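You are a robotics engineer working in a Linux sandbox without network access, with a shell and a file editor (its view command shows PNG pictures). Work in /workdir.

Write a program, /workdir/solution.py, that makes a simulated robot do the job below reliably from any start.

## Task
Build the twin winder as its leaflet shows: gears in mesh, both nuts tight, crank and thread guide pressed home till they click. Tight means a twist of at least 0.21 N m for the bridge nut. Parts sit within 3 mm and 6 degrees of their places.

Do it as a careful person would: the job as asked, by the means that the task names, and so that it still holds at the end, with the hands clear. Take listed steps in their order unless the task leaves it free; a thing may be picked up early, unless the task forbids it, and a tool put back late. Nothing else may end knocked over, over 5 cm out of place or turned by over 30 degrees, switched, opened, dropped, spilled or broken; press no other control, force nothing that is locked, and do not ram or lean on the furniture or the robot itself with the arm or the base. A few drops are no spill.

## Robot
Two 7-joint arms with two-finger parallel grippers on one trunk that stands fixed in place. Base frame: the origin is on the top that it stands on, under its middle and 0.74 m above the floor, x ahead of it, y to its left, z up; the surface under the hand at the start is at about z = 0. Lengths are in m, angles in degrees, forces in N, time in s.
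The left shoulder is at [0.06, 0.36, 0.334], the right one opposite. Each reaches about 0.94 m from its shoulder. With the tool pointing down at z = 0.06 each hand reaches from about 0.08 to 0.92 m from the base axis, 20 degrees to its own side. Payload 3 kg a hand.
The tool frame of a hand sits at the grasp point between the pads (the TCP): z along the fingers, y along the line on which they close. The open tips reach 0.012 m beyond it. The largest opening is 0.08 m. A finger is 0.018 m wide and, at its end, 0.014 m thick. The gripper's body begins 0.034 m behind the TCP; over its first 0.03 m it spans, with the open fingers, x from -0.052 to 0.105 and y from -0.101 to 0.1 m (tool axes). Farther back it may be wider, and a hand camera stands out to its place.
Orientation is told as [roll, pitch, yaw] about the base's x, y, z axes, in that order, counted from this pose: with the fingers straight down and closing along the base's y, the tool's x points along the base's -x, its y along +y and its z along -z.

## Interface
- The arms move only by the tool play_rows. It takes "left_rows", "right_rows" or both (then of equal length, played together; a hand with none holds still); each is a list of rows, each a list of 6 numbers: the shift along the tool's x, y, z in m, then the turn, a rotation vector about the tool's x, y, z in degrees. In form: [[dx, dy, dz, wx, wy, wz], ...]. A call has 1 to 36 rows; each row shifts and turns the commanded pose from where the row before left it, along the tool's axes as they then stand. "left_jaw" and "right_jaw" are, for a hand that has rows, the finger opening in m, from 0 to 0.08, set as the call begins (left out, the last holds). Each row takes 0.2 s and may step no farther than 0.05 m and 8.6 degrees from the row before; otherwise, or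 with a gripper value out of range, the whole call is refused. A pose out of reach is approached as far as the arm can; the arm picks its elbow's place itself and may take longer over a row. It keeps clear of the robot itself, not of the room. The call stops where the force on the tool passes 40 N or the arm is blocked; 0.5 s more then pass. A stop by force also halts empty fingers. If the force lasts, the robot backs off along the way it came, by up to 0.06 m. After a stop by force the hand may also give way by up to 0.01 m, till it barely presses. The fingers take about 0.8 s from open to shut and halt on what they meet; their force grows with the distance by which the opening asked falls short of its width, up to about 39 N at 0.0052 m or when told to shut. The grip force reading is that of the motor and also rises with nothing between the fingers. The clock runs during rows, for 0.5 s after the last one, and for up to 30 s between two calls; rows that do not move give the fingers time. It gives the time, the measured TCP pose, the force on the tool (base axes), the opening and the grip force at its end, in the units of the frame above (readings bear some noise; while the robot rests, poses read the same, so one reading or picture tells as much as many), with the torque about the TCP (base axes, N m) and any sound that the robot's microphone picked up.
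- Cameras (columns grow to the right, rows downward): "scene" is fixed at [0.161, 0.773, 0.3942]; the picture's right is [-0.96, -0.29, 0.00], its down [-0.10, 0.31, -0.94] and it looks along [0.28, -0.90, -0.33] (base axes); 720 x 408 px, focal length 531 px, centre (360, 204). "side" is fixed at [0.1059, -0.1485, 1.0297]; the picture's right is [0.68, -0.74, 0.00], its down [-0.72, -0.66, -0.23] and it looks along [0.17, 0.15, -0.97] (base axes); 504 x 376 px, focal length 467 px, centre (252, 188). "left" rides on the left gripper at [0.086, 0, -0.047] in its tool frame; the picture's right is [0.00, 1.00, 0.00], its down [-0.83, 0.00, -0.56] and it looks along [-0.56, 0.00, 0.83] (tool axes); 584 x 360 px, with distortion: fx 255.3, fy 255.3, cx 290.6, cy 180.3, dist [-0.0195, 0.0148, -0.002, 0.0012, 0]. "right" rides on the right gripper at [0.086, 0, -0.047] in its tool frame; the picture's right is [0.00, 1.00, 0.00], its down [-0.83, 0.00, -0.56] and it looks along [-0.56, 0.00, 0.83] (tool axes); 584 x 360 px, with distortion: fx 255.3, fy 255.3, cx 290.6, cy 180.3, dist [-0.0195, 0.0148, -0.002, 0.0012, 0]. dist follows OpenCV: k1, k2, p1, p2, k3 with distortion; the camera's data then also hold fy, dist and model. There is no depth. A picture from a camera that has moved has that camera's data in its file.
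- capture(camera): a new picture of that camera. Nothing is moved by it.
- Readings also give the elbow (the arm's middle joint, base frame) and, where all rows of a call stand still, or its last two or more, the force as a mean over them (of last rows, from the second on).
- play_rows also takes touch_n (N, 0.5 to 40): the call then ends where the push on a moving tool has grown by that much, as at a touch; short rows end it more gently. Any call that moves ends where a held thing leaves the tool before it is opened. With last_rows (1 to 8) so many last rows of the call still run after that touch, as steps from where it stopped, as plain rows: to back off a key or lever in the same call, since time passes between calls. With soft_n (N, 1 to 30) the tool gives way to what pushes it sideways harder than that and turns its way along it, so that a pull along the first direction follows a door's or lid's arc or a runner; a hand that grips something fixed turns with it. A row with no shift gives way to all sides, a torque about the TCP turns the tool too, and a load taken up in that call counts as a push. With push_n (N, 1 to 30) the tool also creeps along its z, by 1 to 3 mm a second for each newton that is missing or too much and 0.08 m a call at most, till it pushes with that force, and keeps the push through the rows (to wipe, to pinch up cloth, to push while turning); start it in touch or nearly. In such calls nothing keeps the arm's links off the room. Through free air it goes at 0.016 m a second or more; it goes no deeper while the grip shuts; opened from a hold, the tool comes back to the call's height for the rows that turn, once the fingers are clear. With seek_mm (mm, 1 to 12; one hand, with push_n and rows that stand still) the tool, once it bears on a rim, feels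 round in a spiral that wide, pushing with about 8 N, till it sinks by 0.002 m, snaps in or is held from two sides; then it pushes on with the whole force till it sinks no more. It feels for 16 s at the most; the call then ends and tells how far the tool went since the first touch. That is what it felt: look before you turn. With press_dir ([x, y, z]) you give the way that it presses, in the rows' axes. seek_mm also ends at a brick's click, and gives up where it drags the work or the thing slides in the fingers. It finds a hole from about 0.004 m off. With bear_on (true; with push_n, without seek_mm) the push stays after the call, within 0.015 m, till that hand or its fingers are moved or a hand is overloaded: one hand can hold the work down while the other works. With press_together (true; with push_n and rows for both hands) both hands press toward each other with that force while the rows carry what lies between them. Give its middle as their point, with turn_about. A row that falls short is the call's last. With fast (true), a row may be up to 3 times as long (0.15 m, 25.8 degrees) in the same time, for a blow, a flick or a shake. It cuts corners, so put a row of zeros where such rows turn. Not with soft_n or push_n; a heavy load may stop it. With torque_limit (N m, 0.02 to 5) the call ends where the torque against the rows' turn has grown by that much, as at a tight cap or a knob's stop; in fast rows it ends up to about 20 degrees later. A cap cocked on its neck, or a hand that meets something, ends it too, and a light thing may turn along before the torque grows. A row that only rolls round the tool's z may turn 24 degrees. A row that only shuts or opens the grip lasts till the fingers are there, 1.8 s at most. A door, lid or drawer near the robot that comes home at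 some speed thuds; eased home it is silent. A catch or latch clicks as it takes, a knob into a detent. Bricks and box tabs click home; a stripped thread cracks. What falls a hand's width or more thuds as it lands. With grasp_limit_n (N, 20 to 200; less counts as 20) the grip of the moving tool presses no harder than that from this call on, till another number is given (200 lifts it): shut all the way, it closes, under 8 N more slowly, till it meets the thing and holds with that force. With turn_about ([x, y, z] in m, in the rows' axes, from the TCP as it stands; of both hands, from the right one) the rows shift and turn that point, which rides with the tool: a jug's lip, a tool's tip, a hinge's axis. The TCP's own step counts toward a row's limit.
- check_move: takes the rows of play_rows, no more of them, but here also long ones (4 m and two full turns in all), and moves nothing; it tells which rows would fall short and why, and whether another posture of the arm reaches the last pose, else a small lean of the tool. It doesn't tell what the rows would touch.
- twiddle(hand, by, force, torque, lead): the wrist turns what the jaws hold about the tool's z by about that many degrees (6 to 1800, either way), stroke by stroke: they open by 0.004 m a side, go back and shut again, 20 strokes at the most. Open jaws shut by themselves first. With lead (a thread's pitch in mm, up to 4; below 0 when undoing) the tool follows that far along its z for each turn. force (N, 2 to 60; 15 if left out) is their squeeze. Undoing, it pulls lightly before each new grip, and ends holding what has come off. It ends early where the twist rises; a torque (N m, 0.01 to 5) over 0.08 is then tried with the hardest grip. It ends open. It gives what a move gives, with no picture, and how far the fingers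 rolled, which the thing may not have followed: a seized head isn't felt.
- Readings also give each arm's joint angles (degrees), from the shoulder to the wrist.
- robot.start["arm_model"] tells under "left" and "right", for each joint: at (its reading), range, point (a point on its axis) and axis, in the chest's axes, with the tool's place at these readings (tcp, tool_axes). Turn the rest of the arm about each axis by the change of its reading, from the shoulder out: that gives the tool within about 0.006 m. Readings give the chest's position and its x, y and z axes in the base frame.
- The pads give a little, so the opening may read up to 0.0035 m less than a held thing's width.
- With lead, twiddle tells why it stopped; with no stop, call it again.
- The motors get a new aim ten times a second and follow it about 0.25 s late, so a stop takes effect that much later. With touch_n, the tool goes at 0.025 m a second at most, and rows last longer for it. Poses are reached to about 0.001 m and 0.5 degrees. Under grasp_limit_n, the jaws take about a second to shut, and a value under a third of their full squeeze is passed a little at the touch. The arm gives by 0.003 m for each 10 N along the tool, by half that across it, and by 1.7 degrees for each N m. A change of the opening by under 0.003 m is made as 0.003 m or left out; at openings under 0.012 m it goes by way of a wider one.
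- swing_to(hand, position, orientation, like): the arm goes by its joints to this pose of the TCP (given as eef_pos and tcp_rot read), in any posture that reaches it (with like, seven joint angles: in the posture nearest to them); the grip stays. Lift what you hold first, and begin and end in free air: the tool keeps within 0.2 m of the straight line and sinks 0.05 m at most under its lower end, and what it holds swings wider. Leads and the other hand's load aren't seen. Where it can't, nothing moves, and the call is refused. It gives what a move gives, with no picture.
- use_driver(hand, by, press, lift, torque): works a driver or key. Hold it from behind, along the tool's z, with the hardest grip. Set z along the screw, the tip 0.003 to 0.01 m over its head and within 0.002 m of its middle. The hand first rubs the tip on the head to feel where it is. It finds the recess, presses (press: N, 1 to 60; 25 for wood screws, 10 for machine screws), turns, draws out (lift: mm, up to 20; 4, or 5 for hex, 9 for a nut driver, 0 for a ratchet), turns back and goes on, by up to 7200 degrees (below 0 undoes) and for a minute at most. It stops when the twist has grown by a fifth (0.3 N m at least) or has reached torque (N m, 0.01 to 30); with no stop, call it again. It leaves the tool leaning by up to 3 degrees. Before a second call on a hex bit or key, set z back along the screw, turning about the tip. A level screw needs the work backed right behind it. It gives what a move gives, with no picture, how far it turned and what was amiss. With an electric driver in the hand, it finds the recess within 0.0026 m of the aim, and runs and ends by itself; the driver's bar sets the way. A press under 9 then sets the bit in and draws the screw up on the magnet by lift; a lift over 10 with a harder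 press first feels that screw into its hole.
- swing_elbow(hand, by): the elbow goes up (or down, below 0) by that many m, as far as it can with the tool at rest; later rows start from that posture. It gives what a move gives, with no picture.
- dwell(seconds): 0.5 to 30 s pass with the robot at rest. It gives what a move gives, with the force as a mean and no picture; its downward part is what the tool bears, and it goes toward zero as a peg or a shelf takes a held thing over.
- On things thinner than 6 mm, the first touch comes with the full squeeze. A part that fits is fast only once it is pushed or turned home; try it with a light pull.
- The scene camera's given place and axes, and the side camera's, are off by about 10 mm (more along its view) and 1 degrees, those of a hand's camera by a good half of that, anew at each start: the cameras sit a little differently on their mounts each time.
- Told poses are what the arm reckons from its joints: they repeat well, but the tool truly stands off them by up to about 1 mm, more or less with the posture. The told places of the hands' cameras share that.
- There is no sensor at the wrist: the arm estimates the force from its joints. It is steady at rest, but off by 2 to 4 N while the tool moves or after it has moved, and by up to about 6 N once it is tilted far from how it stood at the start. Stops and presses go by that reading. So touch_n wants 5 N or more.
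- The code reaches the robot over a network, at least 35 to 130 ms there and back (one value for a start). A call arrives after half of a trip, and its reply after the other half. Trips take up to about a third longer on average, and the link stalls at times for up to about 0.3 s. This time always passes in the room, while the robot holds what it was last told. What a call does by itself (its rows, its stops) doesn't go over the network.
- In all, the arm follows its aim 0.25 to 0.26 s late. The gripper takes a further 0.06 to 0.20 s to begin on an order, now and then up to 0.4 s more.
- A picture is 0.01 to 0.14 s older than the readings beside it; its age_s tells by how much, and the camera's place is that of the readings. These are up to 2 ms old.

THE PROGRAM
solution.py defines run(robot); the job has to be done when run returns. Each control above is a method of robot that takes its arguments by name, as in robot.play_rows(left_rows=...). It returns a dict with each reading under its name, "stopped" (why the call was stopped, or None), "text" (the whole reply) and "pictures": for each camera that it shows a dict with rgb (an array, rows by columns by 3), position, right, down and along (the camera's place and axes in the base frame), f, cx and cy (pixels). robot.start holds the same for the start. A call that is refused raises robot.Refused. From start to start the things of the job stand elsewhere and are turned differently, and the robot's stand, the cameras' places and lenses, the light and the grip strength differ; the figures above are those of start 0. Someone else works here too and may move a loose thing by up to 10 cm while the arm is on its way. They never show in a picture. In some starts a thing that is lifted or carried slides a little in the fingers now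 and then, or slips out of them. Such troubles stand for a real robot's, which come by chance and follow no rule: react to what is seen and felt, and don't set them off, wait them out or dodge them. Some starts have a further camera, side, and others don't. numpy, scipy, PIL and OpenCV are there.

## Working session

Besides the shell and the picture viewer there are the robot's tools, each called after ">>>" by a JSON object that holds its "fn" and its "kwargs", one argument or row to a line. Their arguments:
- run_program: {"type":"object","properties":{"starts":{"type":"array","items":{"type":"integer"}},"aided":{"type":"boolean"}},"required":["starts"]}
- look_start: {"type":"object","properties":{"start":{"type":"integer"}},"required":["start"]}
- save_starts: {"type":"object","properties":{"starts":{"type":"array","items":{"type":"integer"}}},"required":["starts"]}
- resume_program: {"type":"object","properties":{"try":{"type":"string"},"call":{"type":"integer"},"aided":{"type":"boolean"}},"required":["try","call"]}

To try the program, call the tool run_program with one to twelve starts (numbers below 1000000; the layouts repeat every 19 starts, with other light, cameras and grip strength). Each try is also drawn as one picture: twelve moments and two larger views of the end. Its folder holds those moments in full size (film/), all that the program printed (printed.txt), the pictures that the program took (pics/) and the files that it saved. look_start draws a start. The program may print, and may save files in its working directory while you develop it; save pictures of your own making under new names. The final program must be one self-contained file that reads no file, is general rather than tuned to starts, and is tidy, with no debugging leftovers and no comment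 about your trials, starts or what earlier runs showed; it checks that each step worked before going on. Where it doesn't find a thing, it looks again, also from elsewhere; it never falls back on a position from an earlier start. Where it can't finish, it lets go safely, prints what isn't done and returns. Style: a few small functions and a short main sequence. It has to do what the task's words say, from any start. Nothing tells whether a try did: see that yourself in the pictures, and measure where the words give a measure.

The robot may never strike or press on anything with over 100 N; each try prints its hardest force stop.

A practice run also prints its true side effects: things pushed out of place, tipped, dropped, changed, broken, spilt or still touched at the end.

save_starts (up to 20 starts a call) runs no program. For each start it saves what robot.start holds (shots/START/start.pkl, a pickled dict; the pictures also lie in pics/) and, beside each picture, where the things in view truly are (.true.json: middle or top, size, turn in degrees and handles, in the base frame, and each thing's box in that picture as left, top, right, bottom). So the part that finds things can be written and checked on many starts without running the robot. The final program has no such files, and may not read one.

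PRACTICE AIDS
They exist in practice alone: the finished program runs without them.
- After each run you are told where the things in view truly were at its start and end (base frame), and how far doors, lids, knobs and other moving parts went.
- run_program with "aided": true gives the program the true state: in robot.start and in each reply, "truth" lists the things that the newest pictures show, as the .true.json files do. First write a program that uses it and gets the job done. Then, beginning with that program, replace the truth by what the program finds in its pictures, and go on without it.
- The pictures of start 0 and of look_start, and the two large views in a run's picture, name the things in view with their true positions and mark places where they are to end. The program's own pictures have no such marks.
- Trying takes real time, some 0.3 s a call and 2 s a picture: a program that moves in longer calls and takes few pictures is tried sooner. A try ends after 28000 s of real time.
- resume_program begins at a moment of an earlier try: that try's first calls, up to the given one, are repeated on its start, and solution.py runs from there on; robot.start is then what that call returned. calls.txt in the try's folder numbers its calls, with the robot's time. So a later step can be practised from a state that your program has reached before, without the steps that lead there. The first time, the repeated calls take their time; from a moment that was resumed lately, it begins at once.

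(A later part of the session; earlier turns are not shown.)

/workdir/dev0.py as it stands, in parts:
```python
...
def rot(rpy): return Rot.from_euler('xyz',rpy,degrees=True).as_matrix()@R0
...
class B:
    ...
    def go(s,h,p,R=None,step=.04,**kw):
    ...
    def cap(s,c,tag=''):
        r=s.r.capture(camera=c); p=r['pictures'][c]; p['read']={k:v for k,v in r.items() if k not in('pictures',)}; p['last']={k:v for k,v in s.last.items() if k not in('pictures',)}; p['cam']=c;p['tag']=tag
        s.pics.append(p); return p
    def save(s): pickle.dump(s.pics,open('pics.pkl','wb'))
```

>>> {"fn": "run_program", "kwargs": {
  "starts": [0]
}}

```text
start 0: the program ran to its end; ended at 18 s after 26 calls; force stops 0; side effects: none; picture: runs/003_start0/film.png
truly, at the start (base frame, m): brass bush middle [0.237, 0.097, 0.018], turned -170.0 degrees; brass bush middle [0.356, 0.144, 0.018], turned -28.0 degrees; brass bush middle [0.49, 0.182, 0.018], turned -140.0 degrees; brass bush middle [0.431, 0.164, 0.018], turned 70.0 degrees; big gear middle [0.151, 0.09, 0.04], turned 75.0 degrees; spindle gear middle [0.15, 0.214, 0.01], turned 135.0 degrees; idler gear middle [0.306, 0.302, 0.034], turned 12.0 degrees; spindle gear middle [0.505, 0.267, 0.033], turned -168.0 degrees; bridge bar middle [0.465, -0.02, 0.023], turned -90.0 degrees; spacer tube middle [0.239, -0.09, 0.025], turned 31.0 degrees; red thread bobbin middle [0.295, -0.25, 0.016], turned -90.0 degrees; red thread reel middle [0.248, -0.396, 0.024], turned 43.0 degrees; spacer tube middle [0.295, -0.185, 0.025], turned -90.0 degrees; green thread bobbin middle [0.184, -0.314, 0.012], turned 102.0 degrees; green thread reel middle [0.312, -0.412, 0.015], turned -177.0 degrees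; bridge nut middle [0.344, -0.208, 0.016], turned 41.0 degrees
truly, at the end (base frame, m): brass bush middle [0.237, 0.097, 0.018], turned -170.0 degrees; brass bush middle [0.356, 0.144, 0.018], turned -28.0 degrees; brass bush middle [0.49, 0.182, 0.018], turned -140.0 degrees; brass bush middle [0.431, 0.164, 0.018], turned 70.0 degrees; big gear middle [0.151, 0.09, 0.04], turned 75.0 degrees; spindle gear middle [0.15, 0.214, 0.01], turned 135.0 degrees; idler gear middle [0.306, 0.302, 0.034], turned 12.0 degrees; spindle gear middle [0.505, 0.267, 0.033], turned -168.0 degrees; bridge bar middle [0.465, -0.02, 0.023], turned -90.0 degrees; spacer tube middle [0.239, -0.09, 0.025], turned 31.0 degrees; red thread bobbin middle [0.295, -0.25, 0.016], turned -90.0 degrees; red thread reel middle [0.248, -0.396, 0.024], turned 43.0 degrees; spacer tube middle [0.295, -0.185, 0.025], turned -90.0 degrees; green thread bobbin middle [0.184, -0.314, 0.012], turned 102.0 degrees; green thread reel middle [0.312, -0.412, 0.015], turned -177.0 degrees; bridge nut middle [0.344, -0.208, 0.016], turned 41.0 degrees
right go [ 0.4 -0.4  0.3] err mm [-0.4 -0.4  0. ] deg [ 0.1 -0.1  0. ] F [0.8, 0.7, -0.6] t 1.9 gap 0.08 [-1.7, -35.6, -5.0, 157.3, -3.3, 58.0, -4.0]
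left go [0.55 0.14 0.33] err mm [-0.4  0.9  0.5] deg [-0.18 -0.3  -0.18] F [0.9, -0.3, 0.2] t 3.3 gap 0.08 [18.7, -10.6, 6.5, 138.5, -18.3, 30.2, 39.2]
left go [0.6196 0.127  0.2561] err mm [ 0.4  0.2 -0.1] deg [0.36 0.1  0.27] F [-0.9, 0.2, -1.0] t 4.5 gap 0.08 [16.5, 7.7, 6.1, 128.2, -27.1, 23.4, 45.6]
left go [0.6196 0.029  0.2561] err mm [-1.  -0.2 -0.6] deg [ 0.09  0.1  -0.06] F [0.5, 0.3, -0.2] t 5.8 gap 0.08 [23.5, 14.7, 8.3, 117.6, -30.8, 29.8, 55.7]
left go [ 0.6196 -0.069   0.2561] err mm [ 0.  -0.3  0.7] deg [0.  0.2 0. ] F [-0.1, 0.4, 0.0] t 7.0 gap 0.08 [30.7, 23.9, 9.7, 103.0, -32.3, 37.9, 62.0]
left go [ 0.6196 -0.167   0.2561] err mm [ 0.1  0.9 -0. ] deg [-0.18  0.3   0.12] F [0.0, 0.3, -0.3] t 8.2 gap 0.08 [38.1, 35.9, 10.2, 83.7, -32.4, 47.3, 65.0]
left go [ 0.5756 -0.167   0.1834] err mm [ 0.8 -0.4  1.1] deg [-0.18 -0.5   0.01] F [-0.2, 2.7, -0.8] t 9.4 gap 0.08 [41.7, 36.0, 7.3, 93.7, -38.0, 38.4, 74.7]
left go [ 0.5756 -0.069   0.1834] err mm [0.4 0.1 0.1] deg [-0.09 -0.   -0.04] F [0.7, 0.4, -0.5] t 10.7 gap 0.08 [35.7, 25.4, 5.3, 111.7, -39.6, 29.0, 72.8]
left go [0.5756 0.029  0.1834] err mm [-0.  -0.1 -0.5] deg [-0.  -0.  -0.1] F [0.1, 1.0, 0.1] t 11.9 gap 0.08 [29.7, 17.1, 2.4, 125.5, -41.5, 20.7, 68.7]
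left go [0.5756 0.127  0.1834] err mm [-0.6  0.   0.8] deg [ 0.   0.1 -0.1] F [-0.8, 1.2, 0.4] t 13.2 gap 0.08 [22.6, 10.6, -0.8, 136.0, -41.9, 13.3, 61.1]
left go [0.5317 0.127  0.1106] err mm [ 0.6  0.2 -0.2] deg [ 0.09 -0.1   0.04] F [1.2, 0.4, 0.4] t 14.4 gap 0.08 [33.4, 17.9, -13.1, 137.3, -70.2, 5.5, 90.8]
left go [0.5317 0.029  0.1106] err mm [-0.3 -0.6 -0.1] deg [0.27 0.1  0.13] F [1.3, 1.6, -0.1] t 15.6 gap 0.08 [37.0, 22.4, -4.5, 129.0, -57.6, 14.0, 87.8]
left go [ 0.5317 -0.069   0.1106] err mm [ 0.1 -0.1  0.2] deg [-0.18  0.2   0.02] F [0.6, -0.5, -0.1] t 16.9 gap 0.08 [40.9, 29.5, 1.1, 116.5, -49.5, 22.2, 86.3]
left go [ 0.5317 -0.167   0.1106] err mm [ 0.1  0.6 -0. ] deg [ 0.09 -0.1   0.04] F [-1.1, 1.9, -0.9] t 18.1 gap 0.08 [44.3, 39.1, 6.1, 99.6, -45.4, 32.5, 85.6]
```

```bash
cd /workdir; python3 - <<'E'
import pickle,numpy as np,cv2
from PIL import Image
P=pickle.load(open('runs/003_start0/pics.pkl','rb'))
order=[0,1,2,3,7,6,5,4,8,9,10,11]
ims=[cv2.resize(P[i]['rgb'][::-1,::-1][70:300,160:425],None,fx=2.6,fy=2.6,interpolation=cv2.INTER_CUBIC) for i in order]
for k in range(3):
    a=ims[4*k:4*k+4]
    Image.fromarray(np.vstack([np.hstack(a[:2]),np.hstack(a[2:])])).save(f'v/leaf{k}.png')
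E
```

```text
(no output)
```

View /workdir/v/leaf0.png

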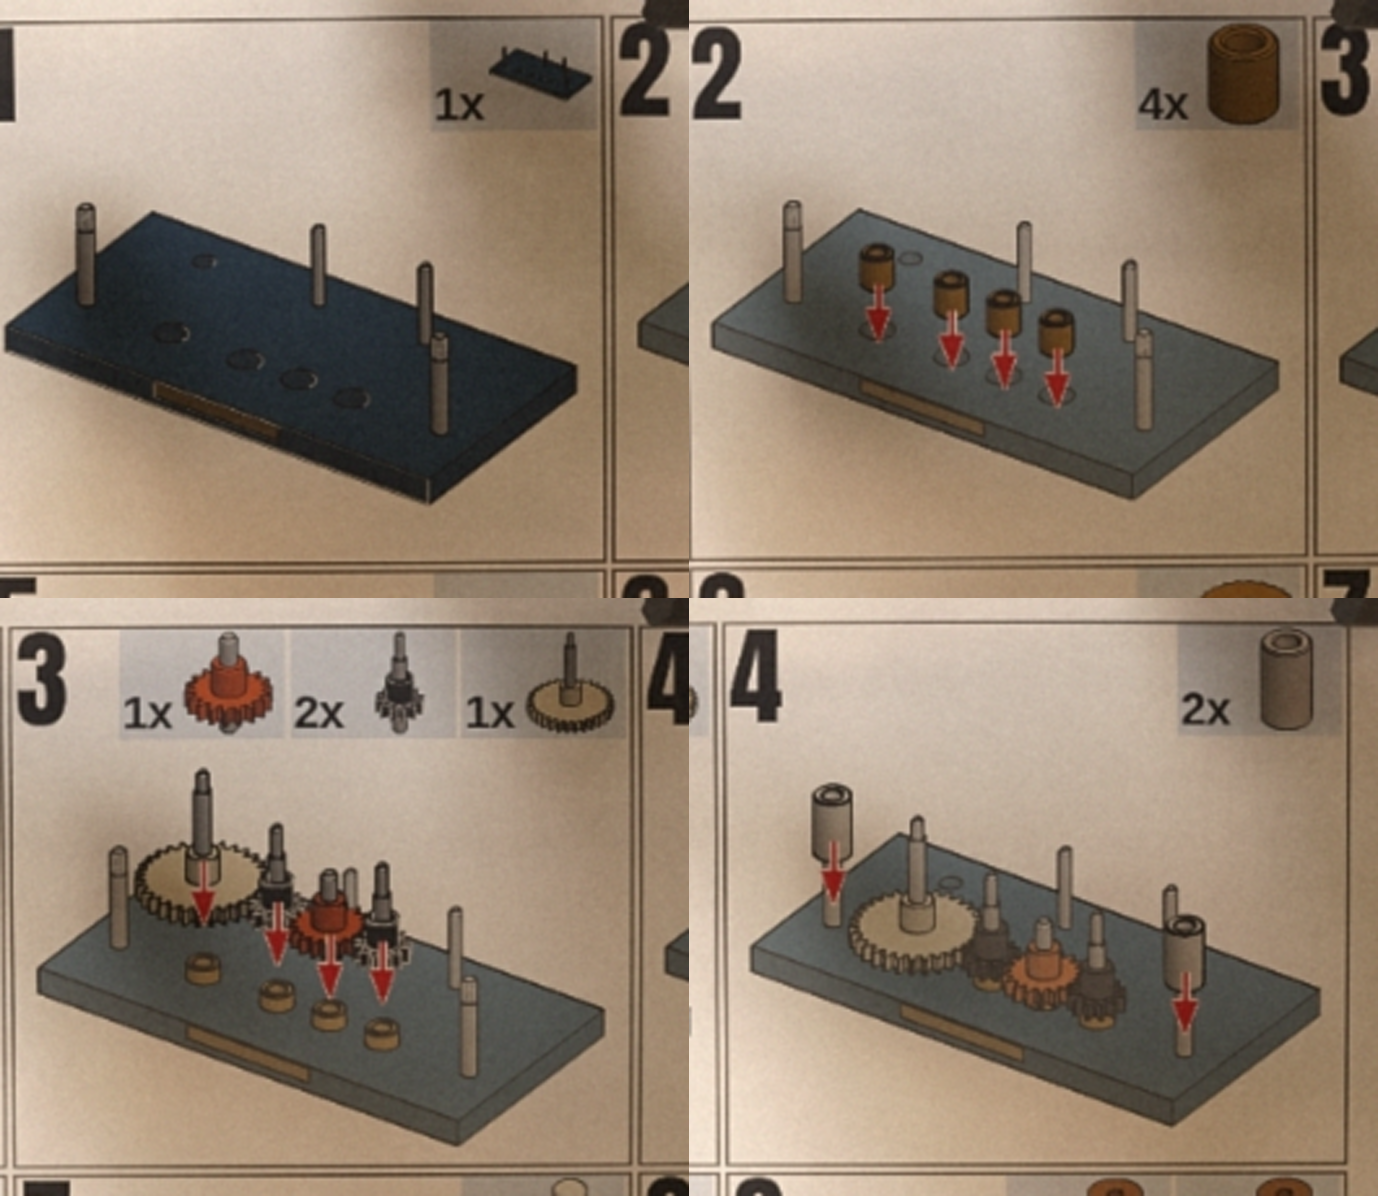

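View /workdir/v/leaf1.png

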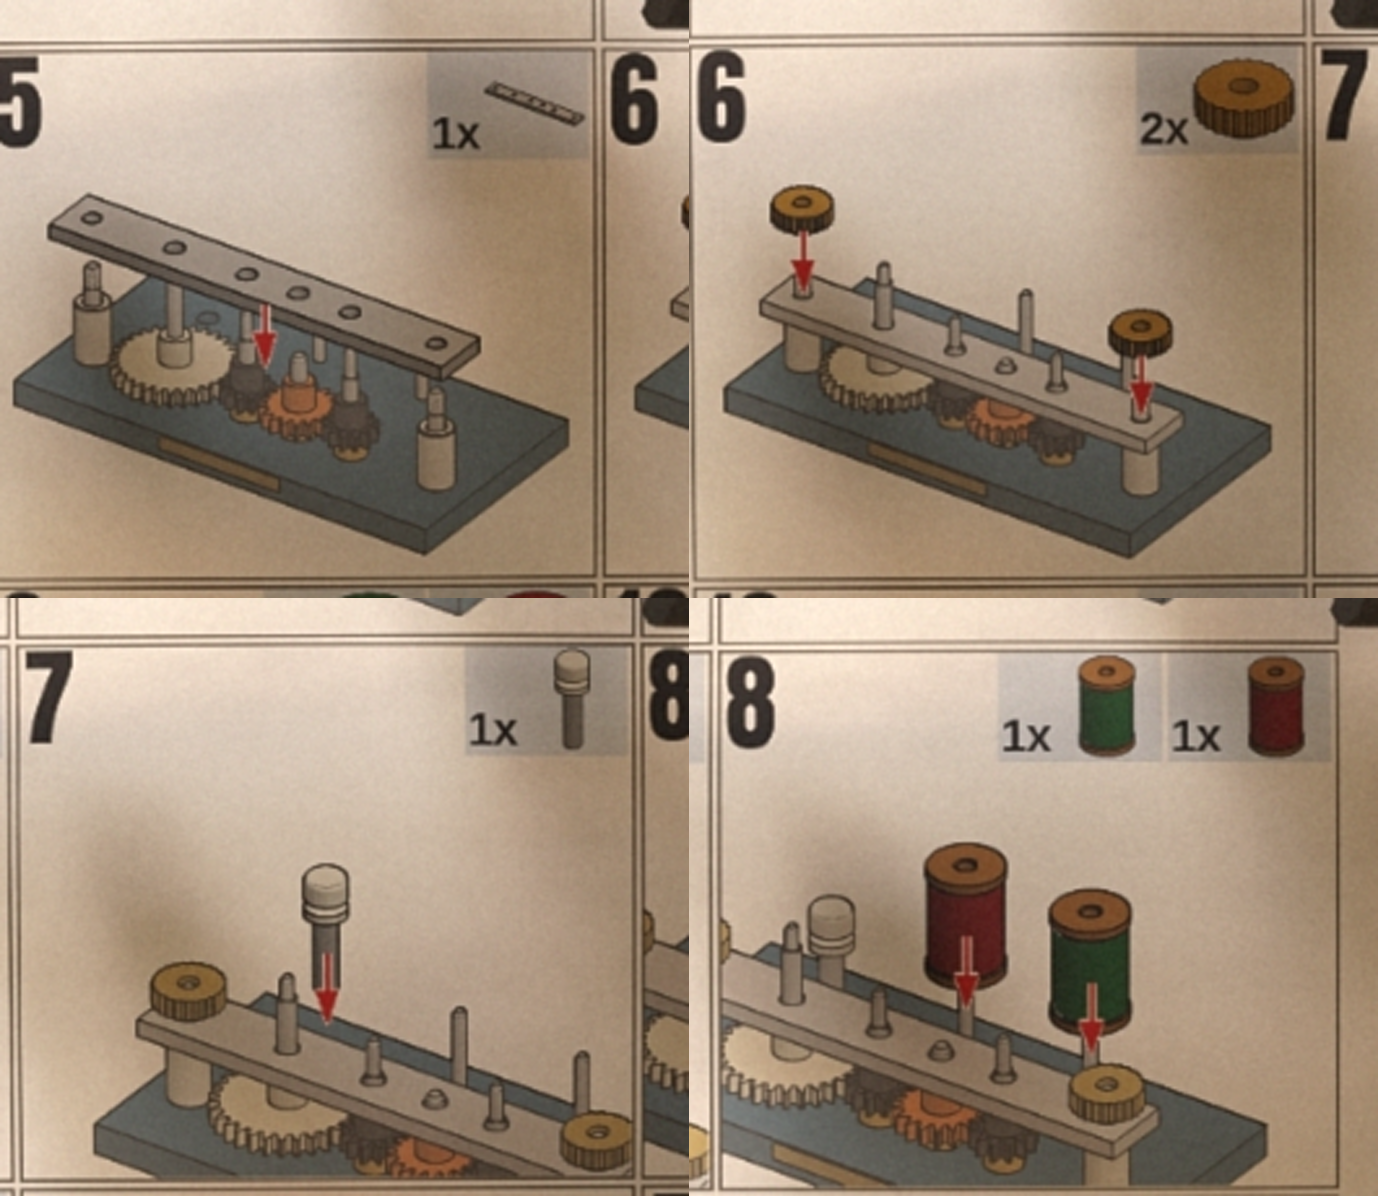

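View /workdir/v/leaf2.png

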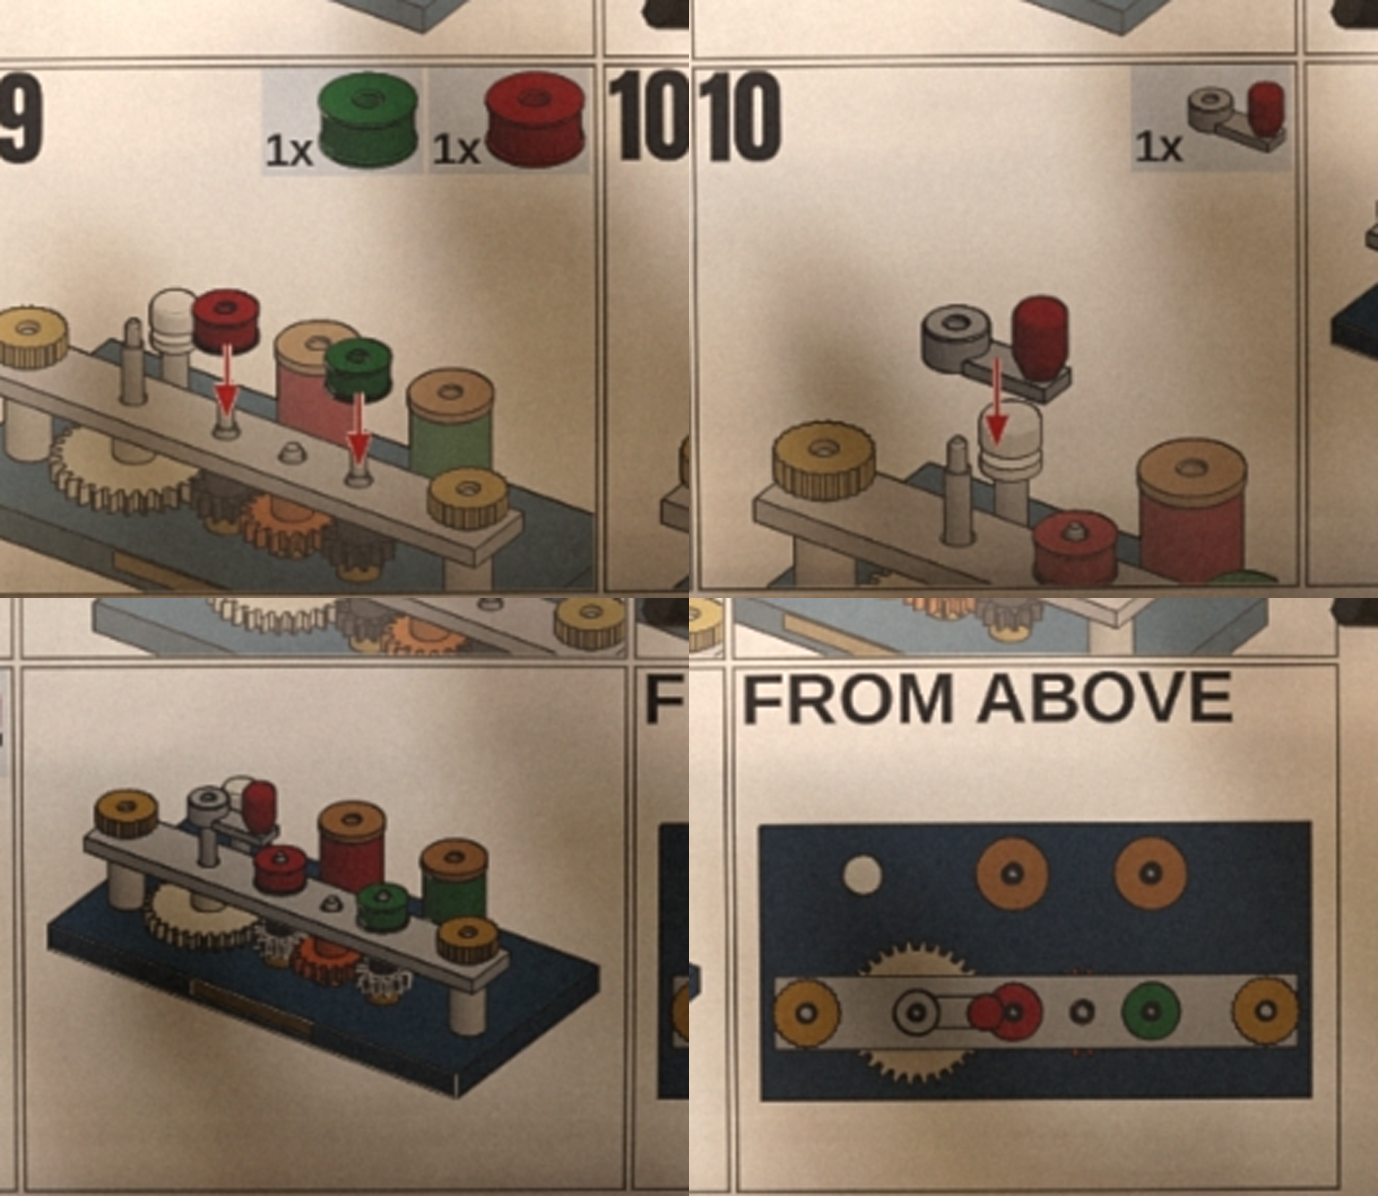

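```bash
cd /workdir
cat >> dev0.py <<'E'
CAM=np.array([.086,0,-.047]); ALONG=np.array([-.5617,0,.8273])
def view(target,dist,yaw,pitch,roll=0):
    R=rot([roll,pitch,yaw]); c=np.array(target)-R@ALONG*dist
    return c-R@CAM,R
def sheet(ims,cols,path,scale=1):
    from PIL import Image
    ims=[cv2.resize(np.ascontiguousarray(i),None,fx=scale,fy=scale,interpolation=cv2.INTER_CUBIC if scale>1 else cv2.INTER_AREA) for i in ims]
    while len(ims)%cols: ims.append(np.zeros_like(ims[0]))
    Image.fromarray(np.vstack([np.hstack(ims[i:i+cols]) for i in range(0,len(ims),cols)])).save(path)
E
cat > solution.py <<'E'
import sys
sys.path.insert(0,'/workdir')
from dev0 import *
import io,contextlib
def run(robot):
  b=B(robot)
  with open('log.txt','w') as f, contextlib.redirect_stdout(f):
    def V(h,tag,t,d,yaw,pitch,roll=0):
        b.go(h,*view(t,d,yaw,pitch,roll)); b.cap(h,tag)
    b.go('right',[.4,-.42,.3])
    b.go('left',[.45,.15,.33])
    P=[.35,-.02,.025]
    for yaw,pitch,d in [(0,34,.3),(0,34,.2),(0,0,.22),(-45,10,.22),(-90,0,.22),(-90,34,.22),(-135,15,.24),(-45,34,.2),(0,-20,.22),(45,10,.22),(0,15,.25)]: V('left','plate',P,d,yaw,pitch)
    for yaw,pitch,d in [(0,30,.17),(0,0,.19)]: V('left','bar',[.465,-.02,.025],d,yaw,pitch)
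    b.go('left',[.4,.15,.2],rot([0,0,0]))
    for yaw,pitch,d in [(0,30,.13),(-45,0,.13),(-90,-15,.13)]: V('left','bush',[.356,.144,.018],d,yaw,pitch)
    b.go('left',[.35,.25,.2],rot([0,0,-90]))
    for yaw,pitch,d in [(-90,30,.14),(-90,-10,.14),(-135,-10,.14),(-170,0,.14)]: V('left','idler',[.306,.302,.034],d,yaw,pitch)
    b.go('left',[.3,.15,.2],rot([0,0,-170]))
    for yaw,pitch,d in [(-170,30,.15),(-170,-10,.16),(-140,-5,.16)]: V('left','big',[.151,.09,.04],d,yaw,pitch)
    b.go('left',[.35,.15,.2],rot([0,0,-90]))
    b.go('left',[.45,.27,.2],rot([0,0,0]))
    for yaw,pitch,d in [(0,-10,.14),(0,30,.14),(-60,-10,.14)]: V('left','spindle',[.505,.267,.033],d,yaw,pitch)
    b.go('left',[.4,.35,.3],rot([0,0,0]))
    b.go('right',[.4,-.15,.3])
    for yaw,pitch,d in [(0,34,.3),(0,34,.2),(0,0,.22),(45,10,.22),(90,0,.22),(90,34,.22),(120,15,.24),(45,34,.2),(0,-20,.22),(-45,10,.22),(0,15,.25)]: V('right','plate',P,d,yaw,pitch)
    for t in ([.33,-.22,.015],[.41,-.33,.015],[.47,-.34,.015],[.31,-.41,.015]):
        for yaw,pitch,d in [(0,30,.15),(0,0,.15),(-80,-5,.15),(0,15,.17),(70,-5,.15)]: V('right','misc',t,d,yaw,pitch)
    b.go('right',[.4,-.15,.3],rot([0,0,0]))
    b.go('right',[.4,-.1,.3],rot([0,0,0]),jaw=.02)
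    b.go('left',*view([.4,-.1,.33],.3,-90,-56)); b.cap('left','hand')
    b.go('left',*view([.4,-.1,.33],.22,-90,-56)); b.cap('left','hand')
    for yaw in (45,90,0,-90):
        b.go('right',[.4,-.1,.3],rot([0,0,yaw])); b.cap('left','hand')
    b.go('left',*view([.4,-.1,.31],.16,-90,-56)); b.cap('left','hand')
    b.cap('scene'); b.cap('side')
    b.save()
E
```

```text
(no output)
```

>>> {"fn": "run_program", "kwargs": {
  "starts": [0]
}}

```text
start 0: the program ran to its end; ended at 151 s after 141 calls; force stops 0; side effects: none; picture: runs/004_start0/film.png
truly, at the start (base frame, m): brass bush middle [0.237, 0.097, 0.018], turned -170.0 degrees; brass bush middle [0.356, 0.144, 0.018], turned -28.0 degrees; brass bush middle [0.49, 0.182, 0.018], turned -140.0 degrees; brass bush middle [0.431, 0.164, 0.018], turned 70.0 degrees; big gear middle [0.151, 0.09, 0.04], turned 75.0 degrees; spindle gear middle [0.15, 0.214, 0.01], turned 135.0 degrees; idler gear middle [0.306, 0.302, 0.034], turned 12.0 degrees; spindle gear middle [0.505, 0.267, 0.033], turned -168.0 degrees; bridge bar middle [0.465, -0.02, 0.023], turned -90.0 degrees; spacer tube middle [0.239, -0.09, 0.025], turned 31.0 degrees; red thread bobbin middle [0.295, -0.25, 0.016], turned -90.0 degrees; red thread reel middle [0.248, -0.396, 0.024], turned 43.0 degrees; spacer tube middle [0.295, -0.185, 0.025], turned -90.0 degrees; green thread bobbin middle [0.184, -0.314, 0.012], turned 102.0 degrees; green thread reel middle [0.312, -0.412, 0.015], turned -177.0 degrees; bridge nut middle [0.344, -0.208, 0.016], turned 41.0 degrees
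truly, at the end (base frame, m): brass bush middle [0.237, 0.097, 0.018], turned -170.0 degrees; brass bush middle [0.356, 0.144, 0.018], turned -28.0 degrees; brass bush middle [0.49, 0.182, 0.018], turned -140.0 degrees; brass bush middle [0.431, 0.164, 0.018], turned 70.0 degrees; big gear middle [0.151, 0.09, 0.04], turned 75.0 degrees; spindle gear middle [0.15, 0.214, 0.01], turned 135.0 degrees; idler gear middle [0.306, 0.302, 0.034], turned 12.0 degrees; spindle gear middle [0.505, 0.267, 0.033], turned -168.0 degrees; bridge bar middle [0.465, -0.02, 0.023], turned -90.0 degrees; spacer tube middle [0.239, -0.09, 0.025], turned 31.0 degrees; red thread bobbin middle [0.295, -0.25, 0.016], turned -90.0 degrees; red thread reel middle [0.248, -0.396, 0.024], turned 43.0 degrees; spacer tube middle [0.295, -0.185, 0.025], turned -90.0 degrees; green thread bobbin middle [0.184, -0.314, 0.012], turned 102.0 degrees; green thread reel middle [0.312, -0.412, 0.015], turned -177.0 degrees; bridge nut middle [0.344, -0.208, 0.016], turned 41.0 degrees
```

```bash
cd /workdir; grep -n STOP runs/004_start0/log.txt; awk 'NR%4==0' runs/004_start0/log.txt | cut -c1-200; python3 - <<'E'
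from dev0 import *
P=pickle.load(open('runs/004_start0/pics.pkl','rb'))
print([(i,p['tag']) for i,p in enumerate(P) if i==0 or P[i-1]['tag']!=p['tag']])
sheet([P[i]['rgb'] for i in (0,1,2,4,8,11)],2,'v/a.png',1.4)
sheet([p['rgb'][90:270,200:380][::-1,::-1] for p in P if p['tag'] in('bush','idler','big','spindle')],5,'v/b.png',2)
sheet([p['rgb'][::-1,::-1] for p in P if p['tag']=='hand'][1:],2,'v/c.png',1.4)
E
```

```text
left go [ 0.3944 -0.02    0.1379] err mm [-0.9  0.2  0.4] deg [ 0.17  0.4  -0.11] F [0.7, -3.8, 2.4] t 7.8 gap 0.08 [27.4, 24.2, 14.8, 116.2, 17.5, 67.8, 31.6]
left go [ 0.35   -0.0643  0.1579] err mm [-0.2  0.9 -0. ] deg [-0.2  -0.17  0.09] F [-0.6, -0.3, -0.1] t 15.1 gap 0.08 [43.9, 25.8, 18.9, 109.9, -23.1, 78.4, -15.2]
left go [ 0.3404 -0.0296  0.1645] err mm [ 0.5 -0.3  0.3] deg [-0.07  0.07  0.3 ] F [-0.6, 1.0, -0.2] t 25.4 gap 0.08 [45.5, 4.6, 7.1, 141.5, 17.1, 33.8, 83.6]
left go [0.4  0.15 0.2 ] err mm [-0.3  0.2 -0.5] deg [-0.6 -0.2 -0.1] F [0.1, 0.6, -0.4] t 31.8 gap 0.08 [39.2, -12.9, -7.9, 155.3, -2.3, 37.1, 33.1]
left go [0.35 0.25 0.2 ] err mm [ 0.5 -0.7  0.1] deg [-0.1  0.1 -0. ] F [1.1, -0.1, 1.5] t 40.2 gap 0.08 [2.9, -31.6, 21.9, 169.6, 17.5, 41.5, -81.5]
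left go [0.2987 0.3007 0.1028] err mm [4.2 1.6 0.4] deg [-1.86  3.42 13.42] F [-0.7, -0.8, -0.1] t 48.9 gap 0.08 [-46.0, -62.1, 87.4, 173.7, 83.8, 66.4, -195.3]
left go [0.1597 0.0973 0.1247] err mm [0.5 0.3 0.3] deg [ 0.06 -0.08  0.2 ] F [-1.2, -0.4, -0.2] t 57.5 gap 0.08 [9.3, -52.5, 79.2, 171.4, 78.1, 57.2, -122.9]
left go [0.5458 0.267  0.0889] err mm [ 0.  -0.8  0.4] deg [-0.35 -0.2  -0.  ] F [-0.5, -2.2, 0.1] t 65.6 gap 0.08 [-110.5, -62.3, 110.6, 110.4, 54.1, 89.4, -27.1]
right go [ 0.3941 -0.02    0.2379] err mm [0.3 0.1 1.1] deg [-0.   0.1  0.1] F [-0.4, -0.7, -0.2] t 73.7 gap 0.08 [16.4, 10.9, 22.1, 118.9, 16.9, 78.9, 31.6]
right go [ 0.35   -0.0576  0.16  ] err mm [-0.2  0.2 -0. ] deg [ 0.2 -0.1 -0. ] F [-0.4, -0.2, 0.3] t 80.3 gap 0.08 [24.9, -3.8, 21.8, 152.8, 2.9, 30.5, -45.9]
right go [ 0.2685 -0.02    0.139 ] err mm [ 0.2  0.2 -0.6] deg [ 0.19 -0.5   0.07] F [0.0, 2.1, -0.5] t 88.6 gap 0.08 [34.5, -3.7, 23.8, 158.6, -50.4, 20.7, 105.3]
right go [ 0.3317 -0.22    0.0921] err mm [0.6 0.5 0.3] deg [-0.2 -0.2  0.1] F [1.0, 0.4, -1.1] t 95.9 gap 0.08 [21.4, -5.2, 6.5, 172.5, 1.6, 12.5, 26.3]
right go [ 0.4501 -0.33    0.0809] err mm [-0.4 -0.1  0.5] deg [ 0.09 -0.2  -0.35] F [0.3, -1.3, -1.0] t 106.7 gap 0.08 [-10.5, 17.6, 13.6, 136.4, -2.4, 56.2, 5.8]
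right go [ 0.4083 -0.3347  0.092 ] err mm [ 0.7 -0.1 -0.4] deg [-0.2  -0.25 -0.13] F [0.3, 1.0, -0.6] t 116.6 gap 0.08 [-8.1, 0.5, 14.6, 165.6, 19.8, 12.2, -82.7]
right go [ 0.4851 -0.34    0.1079] err mm [-0.1 -0.4  0.1] deg [ 0.  -0.1  0.3] F [-1.7, -0.6, -0.7] t 126.3 gap 0.08 [-1.6, 10.6, 3.9, 141.2, -0.2, 43.2, 2.3]
right go [ 0.3091 -0.4051  0.092 ] err mm [ 3.1 -3.8 -0.4] deg [ 2.9   3.4  65.34] F [0.0, 1.6, -1.2] t 136.7 gap 0.08 [110.4, 54.6, -88.6, 173.7, 87.2, 53.9, -47.5]
right go [ 0.4 -0.1  0.3] err mm [ -89.6 -313.1 -207. ] deg [ 3.44 -3.57 68.09] F [-0.6, 0.9, -0.6] t 142.2 gap 0.02 [106.2, 57.2, -90.5, 173.5, 88.4, 61.2, -135.8]
right go [ 0.4 -0.1  0.3] err mm [ -81.8 -290.9 -192.3] deg [  4.2   -0.54 -22.88] F [-0.8, 2.0, -0.6] t 148.0 gap 0.02 [113.5, 68.5, -91.6, 173.8, 89.3, 71.6, -128.1]
[(0, 'plate'), (11, 'bar'), (13, 'bush'), (16, 'idler'), (20, 'big'), (23, 'spindle'), (26, 'plate'), (37, 'misc'), (57, 'hand'), (64, '')]
```

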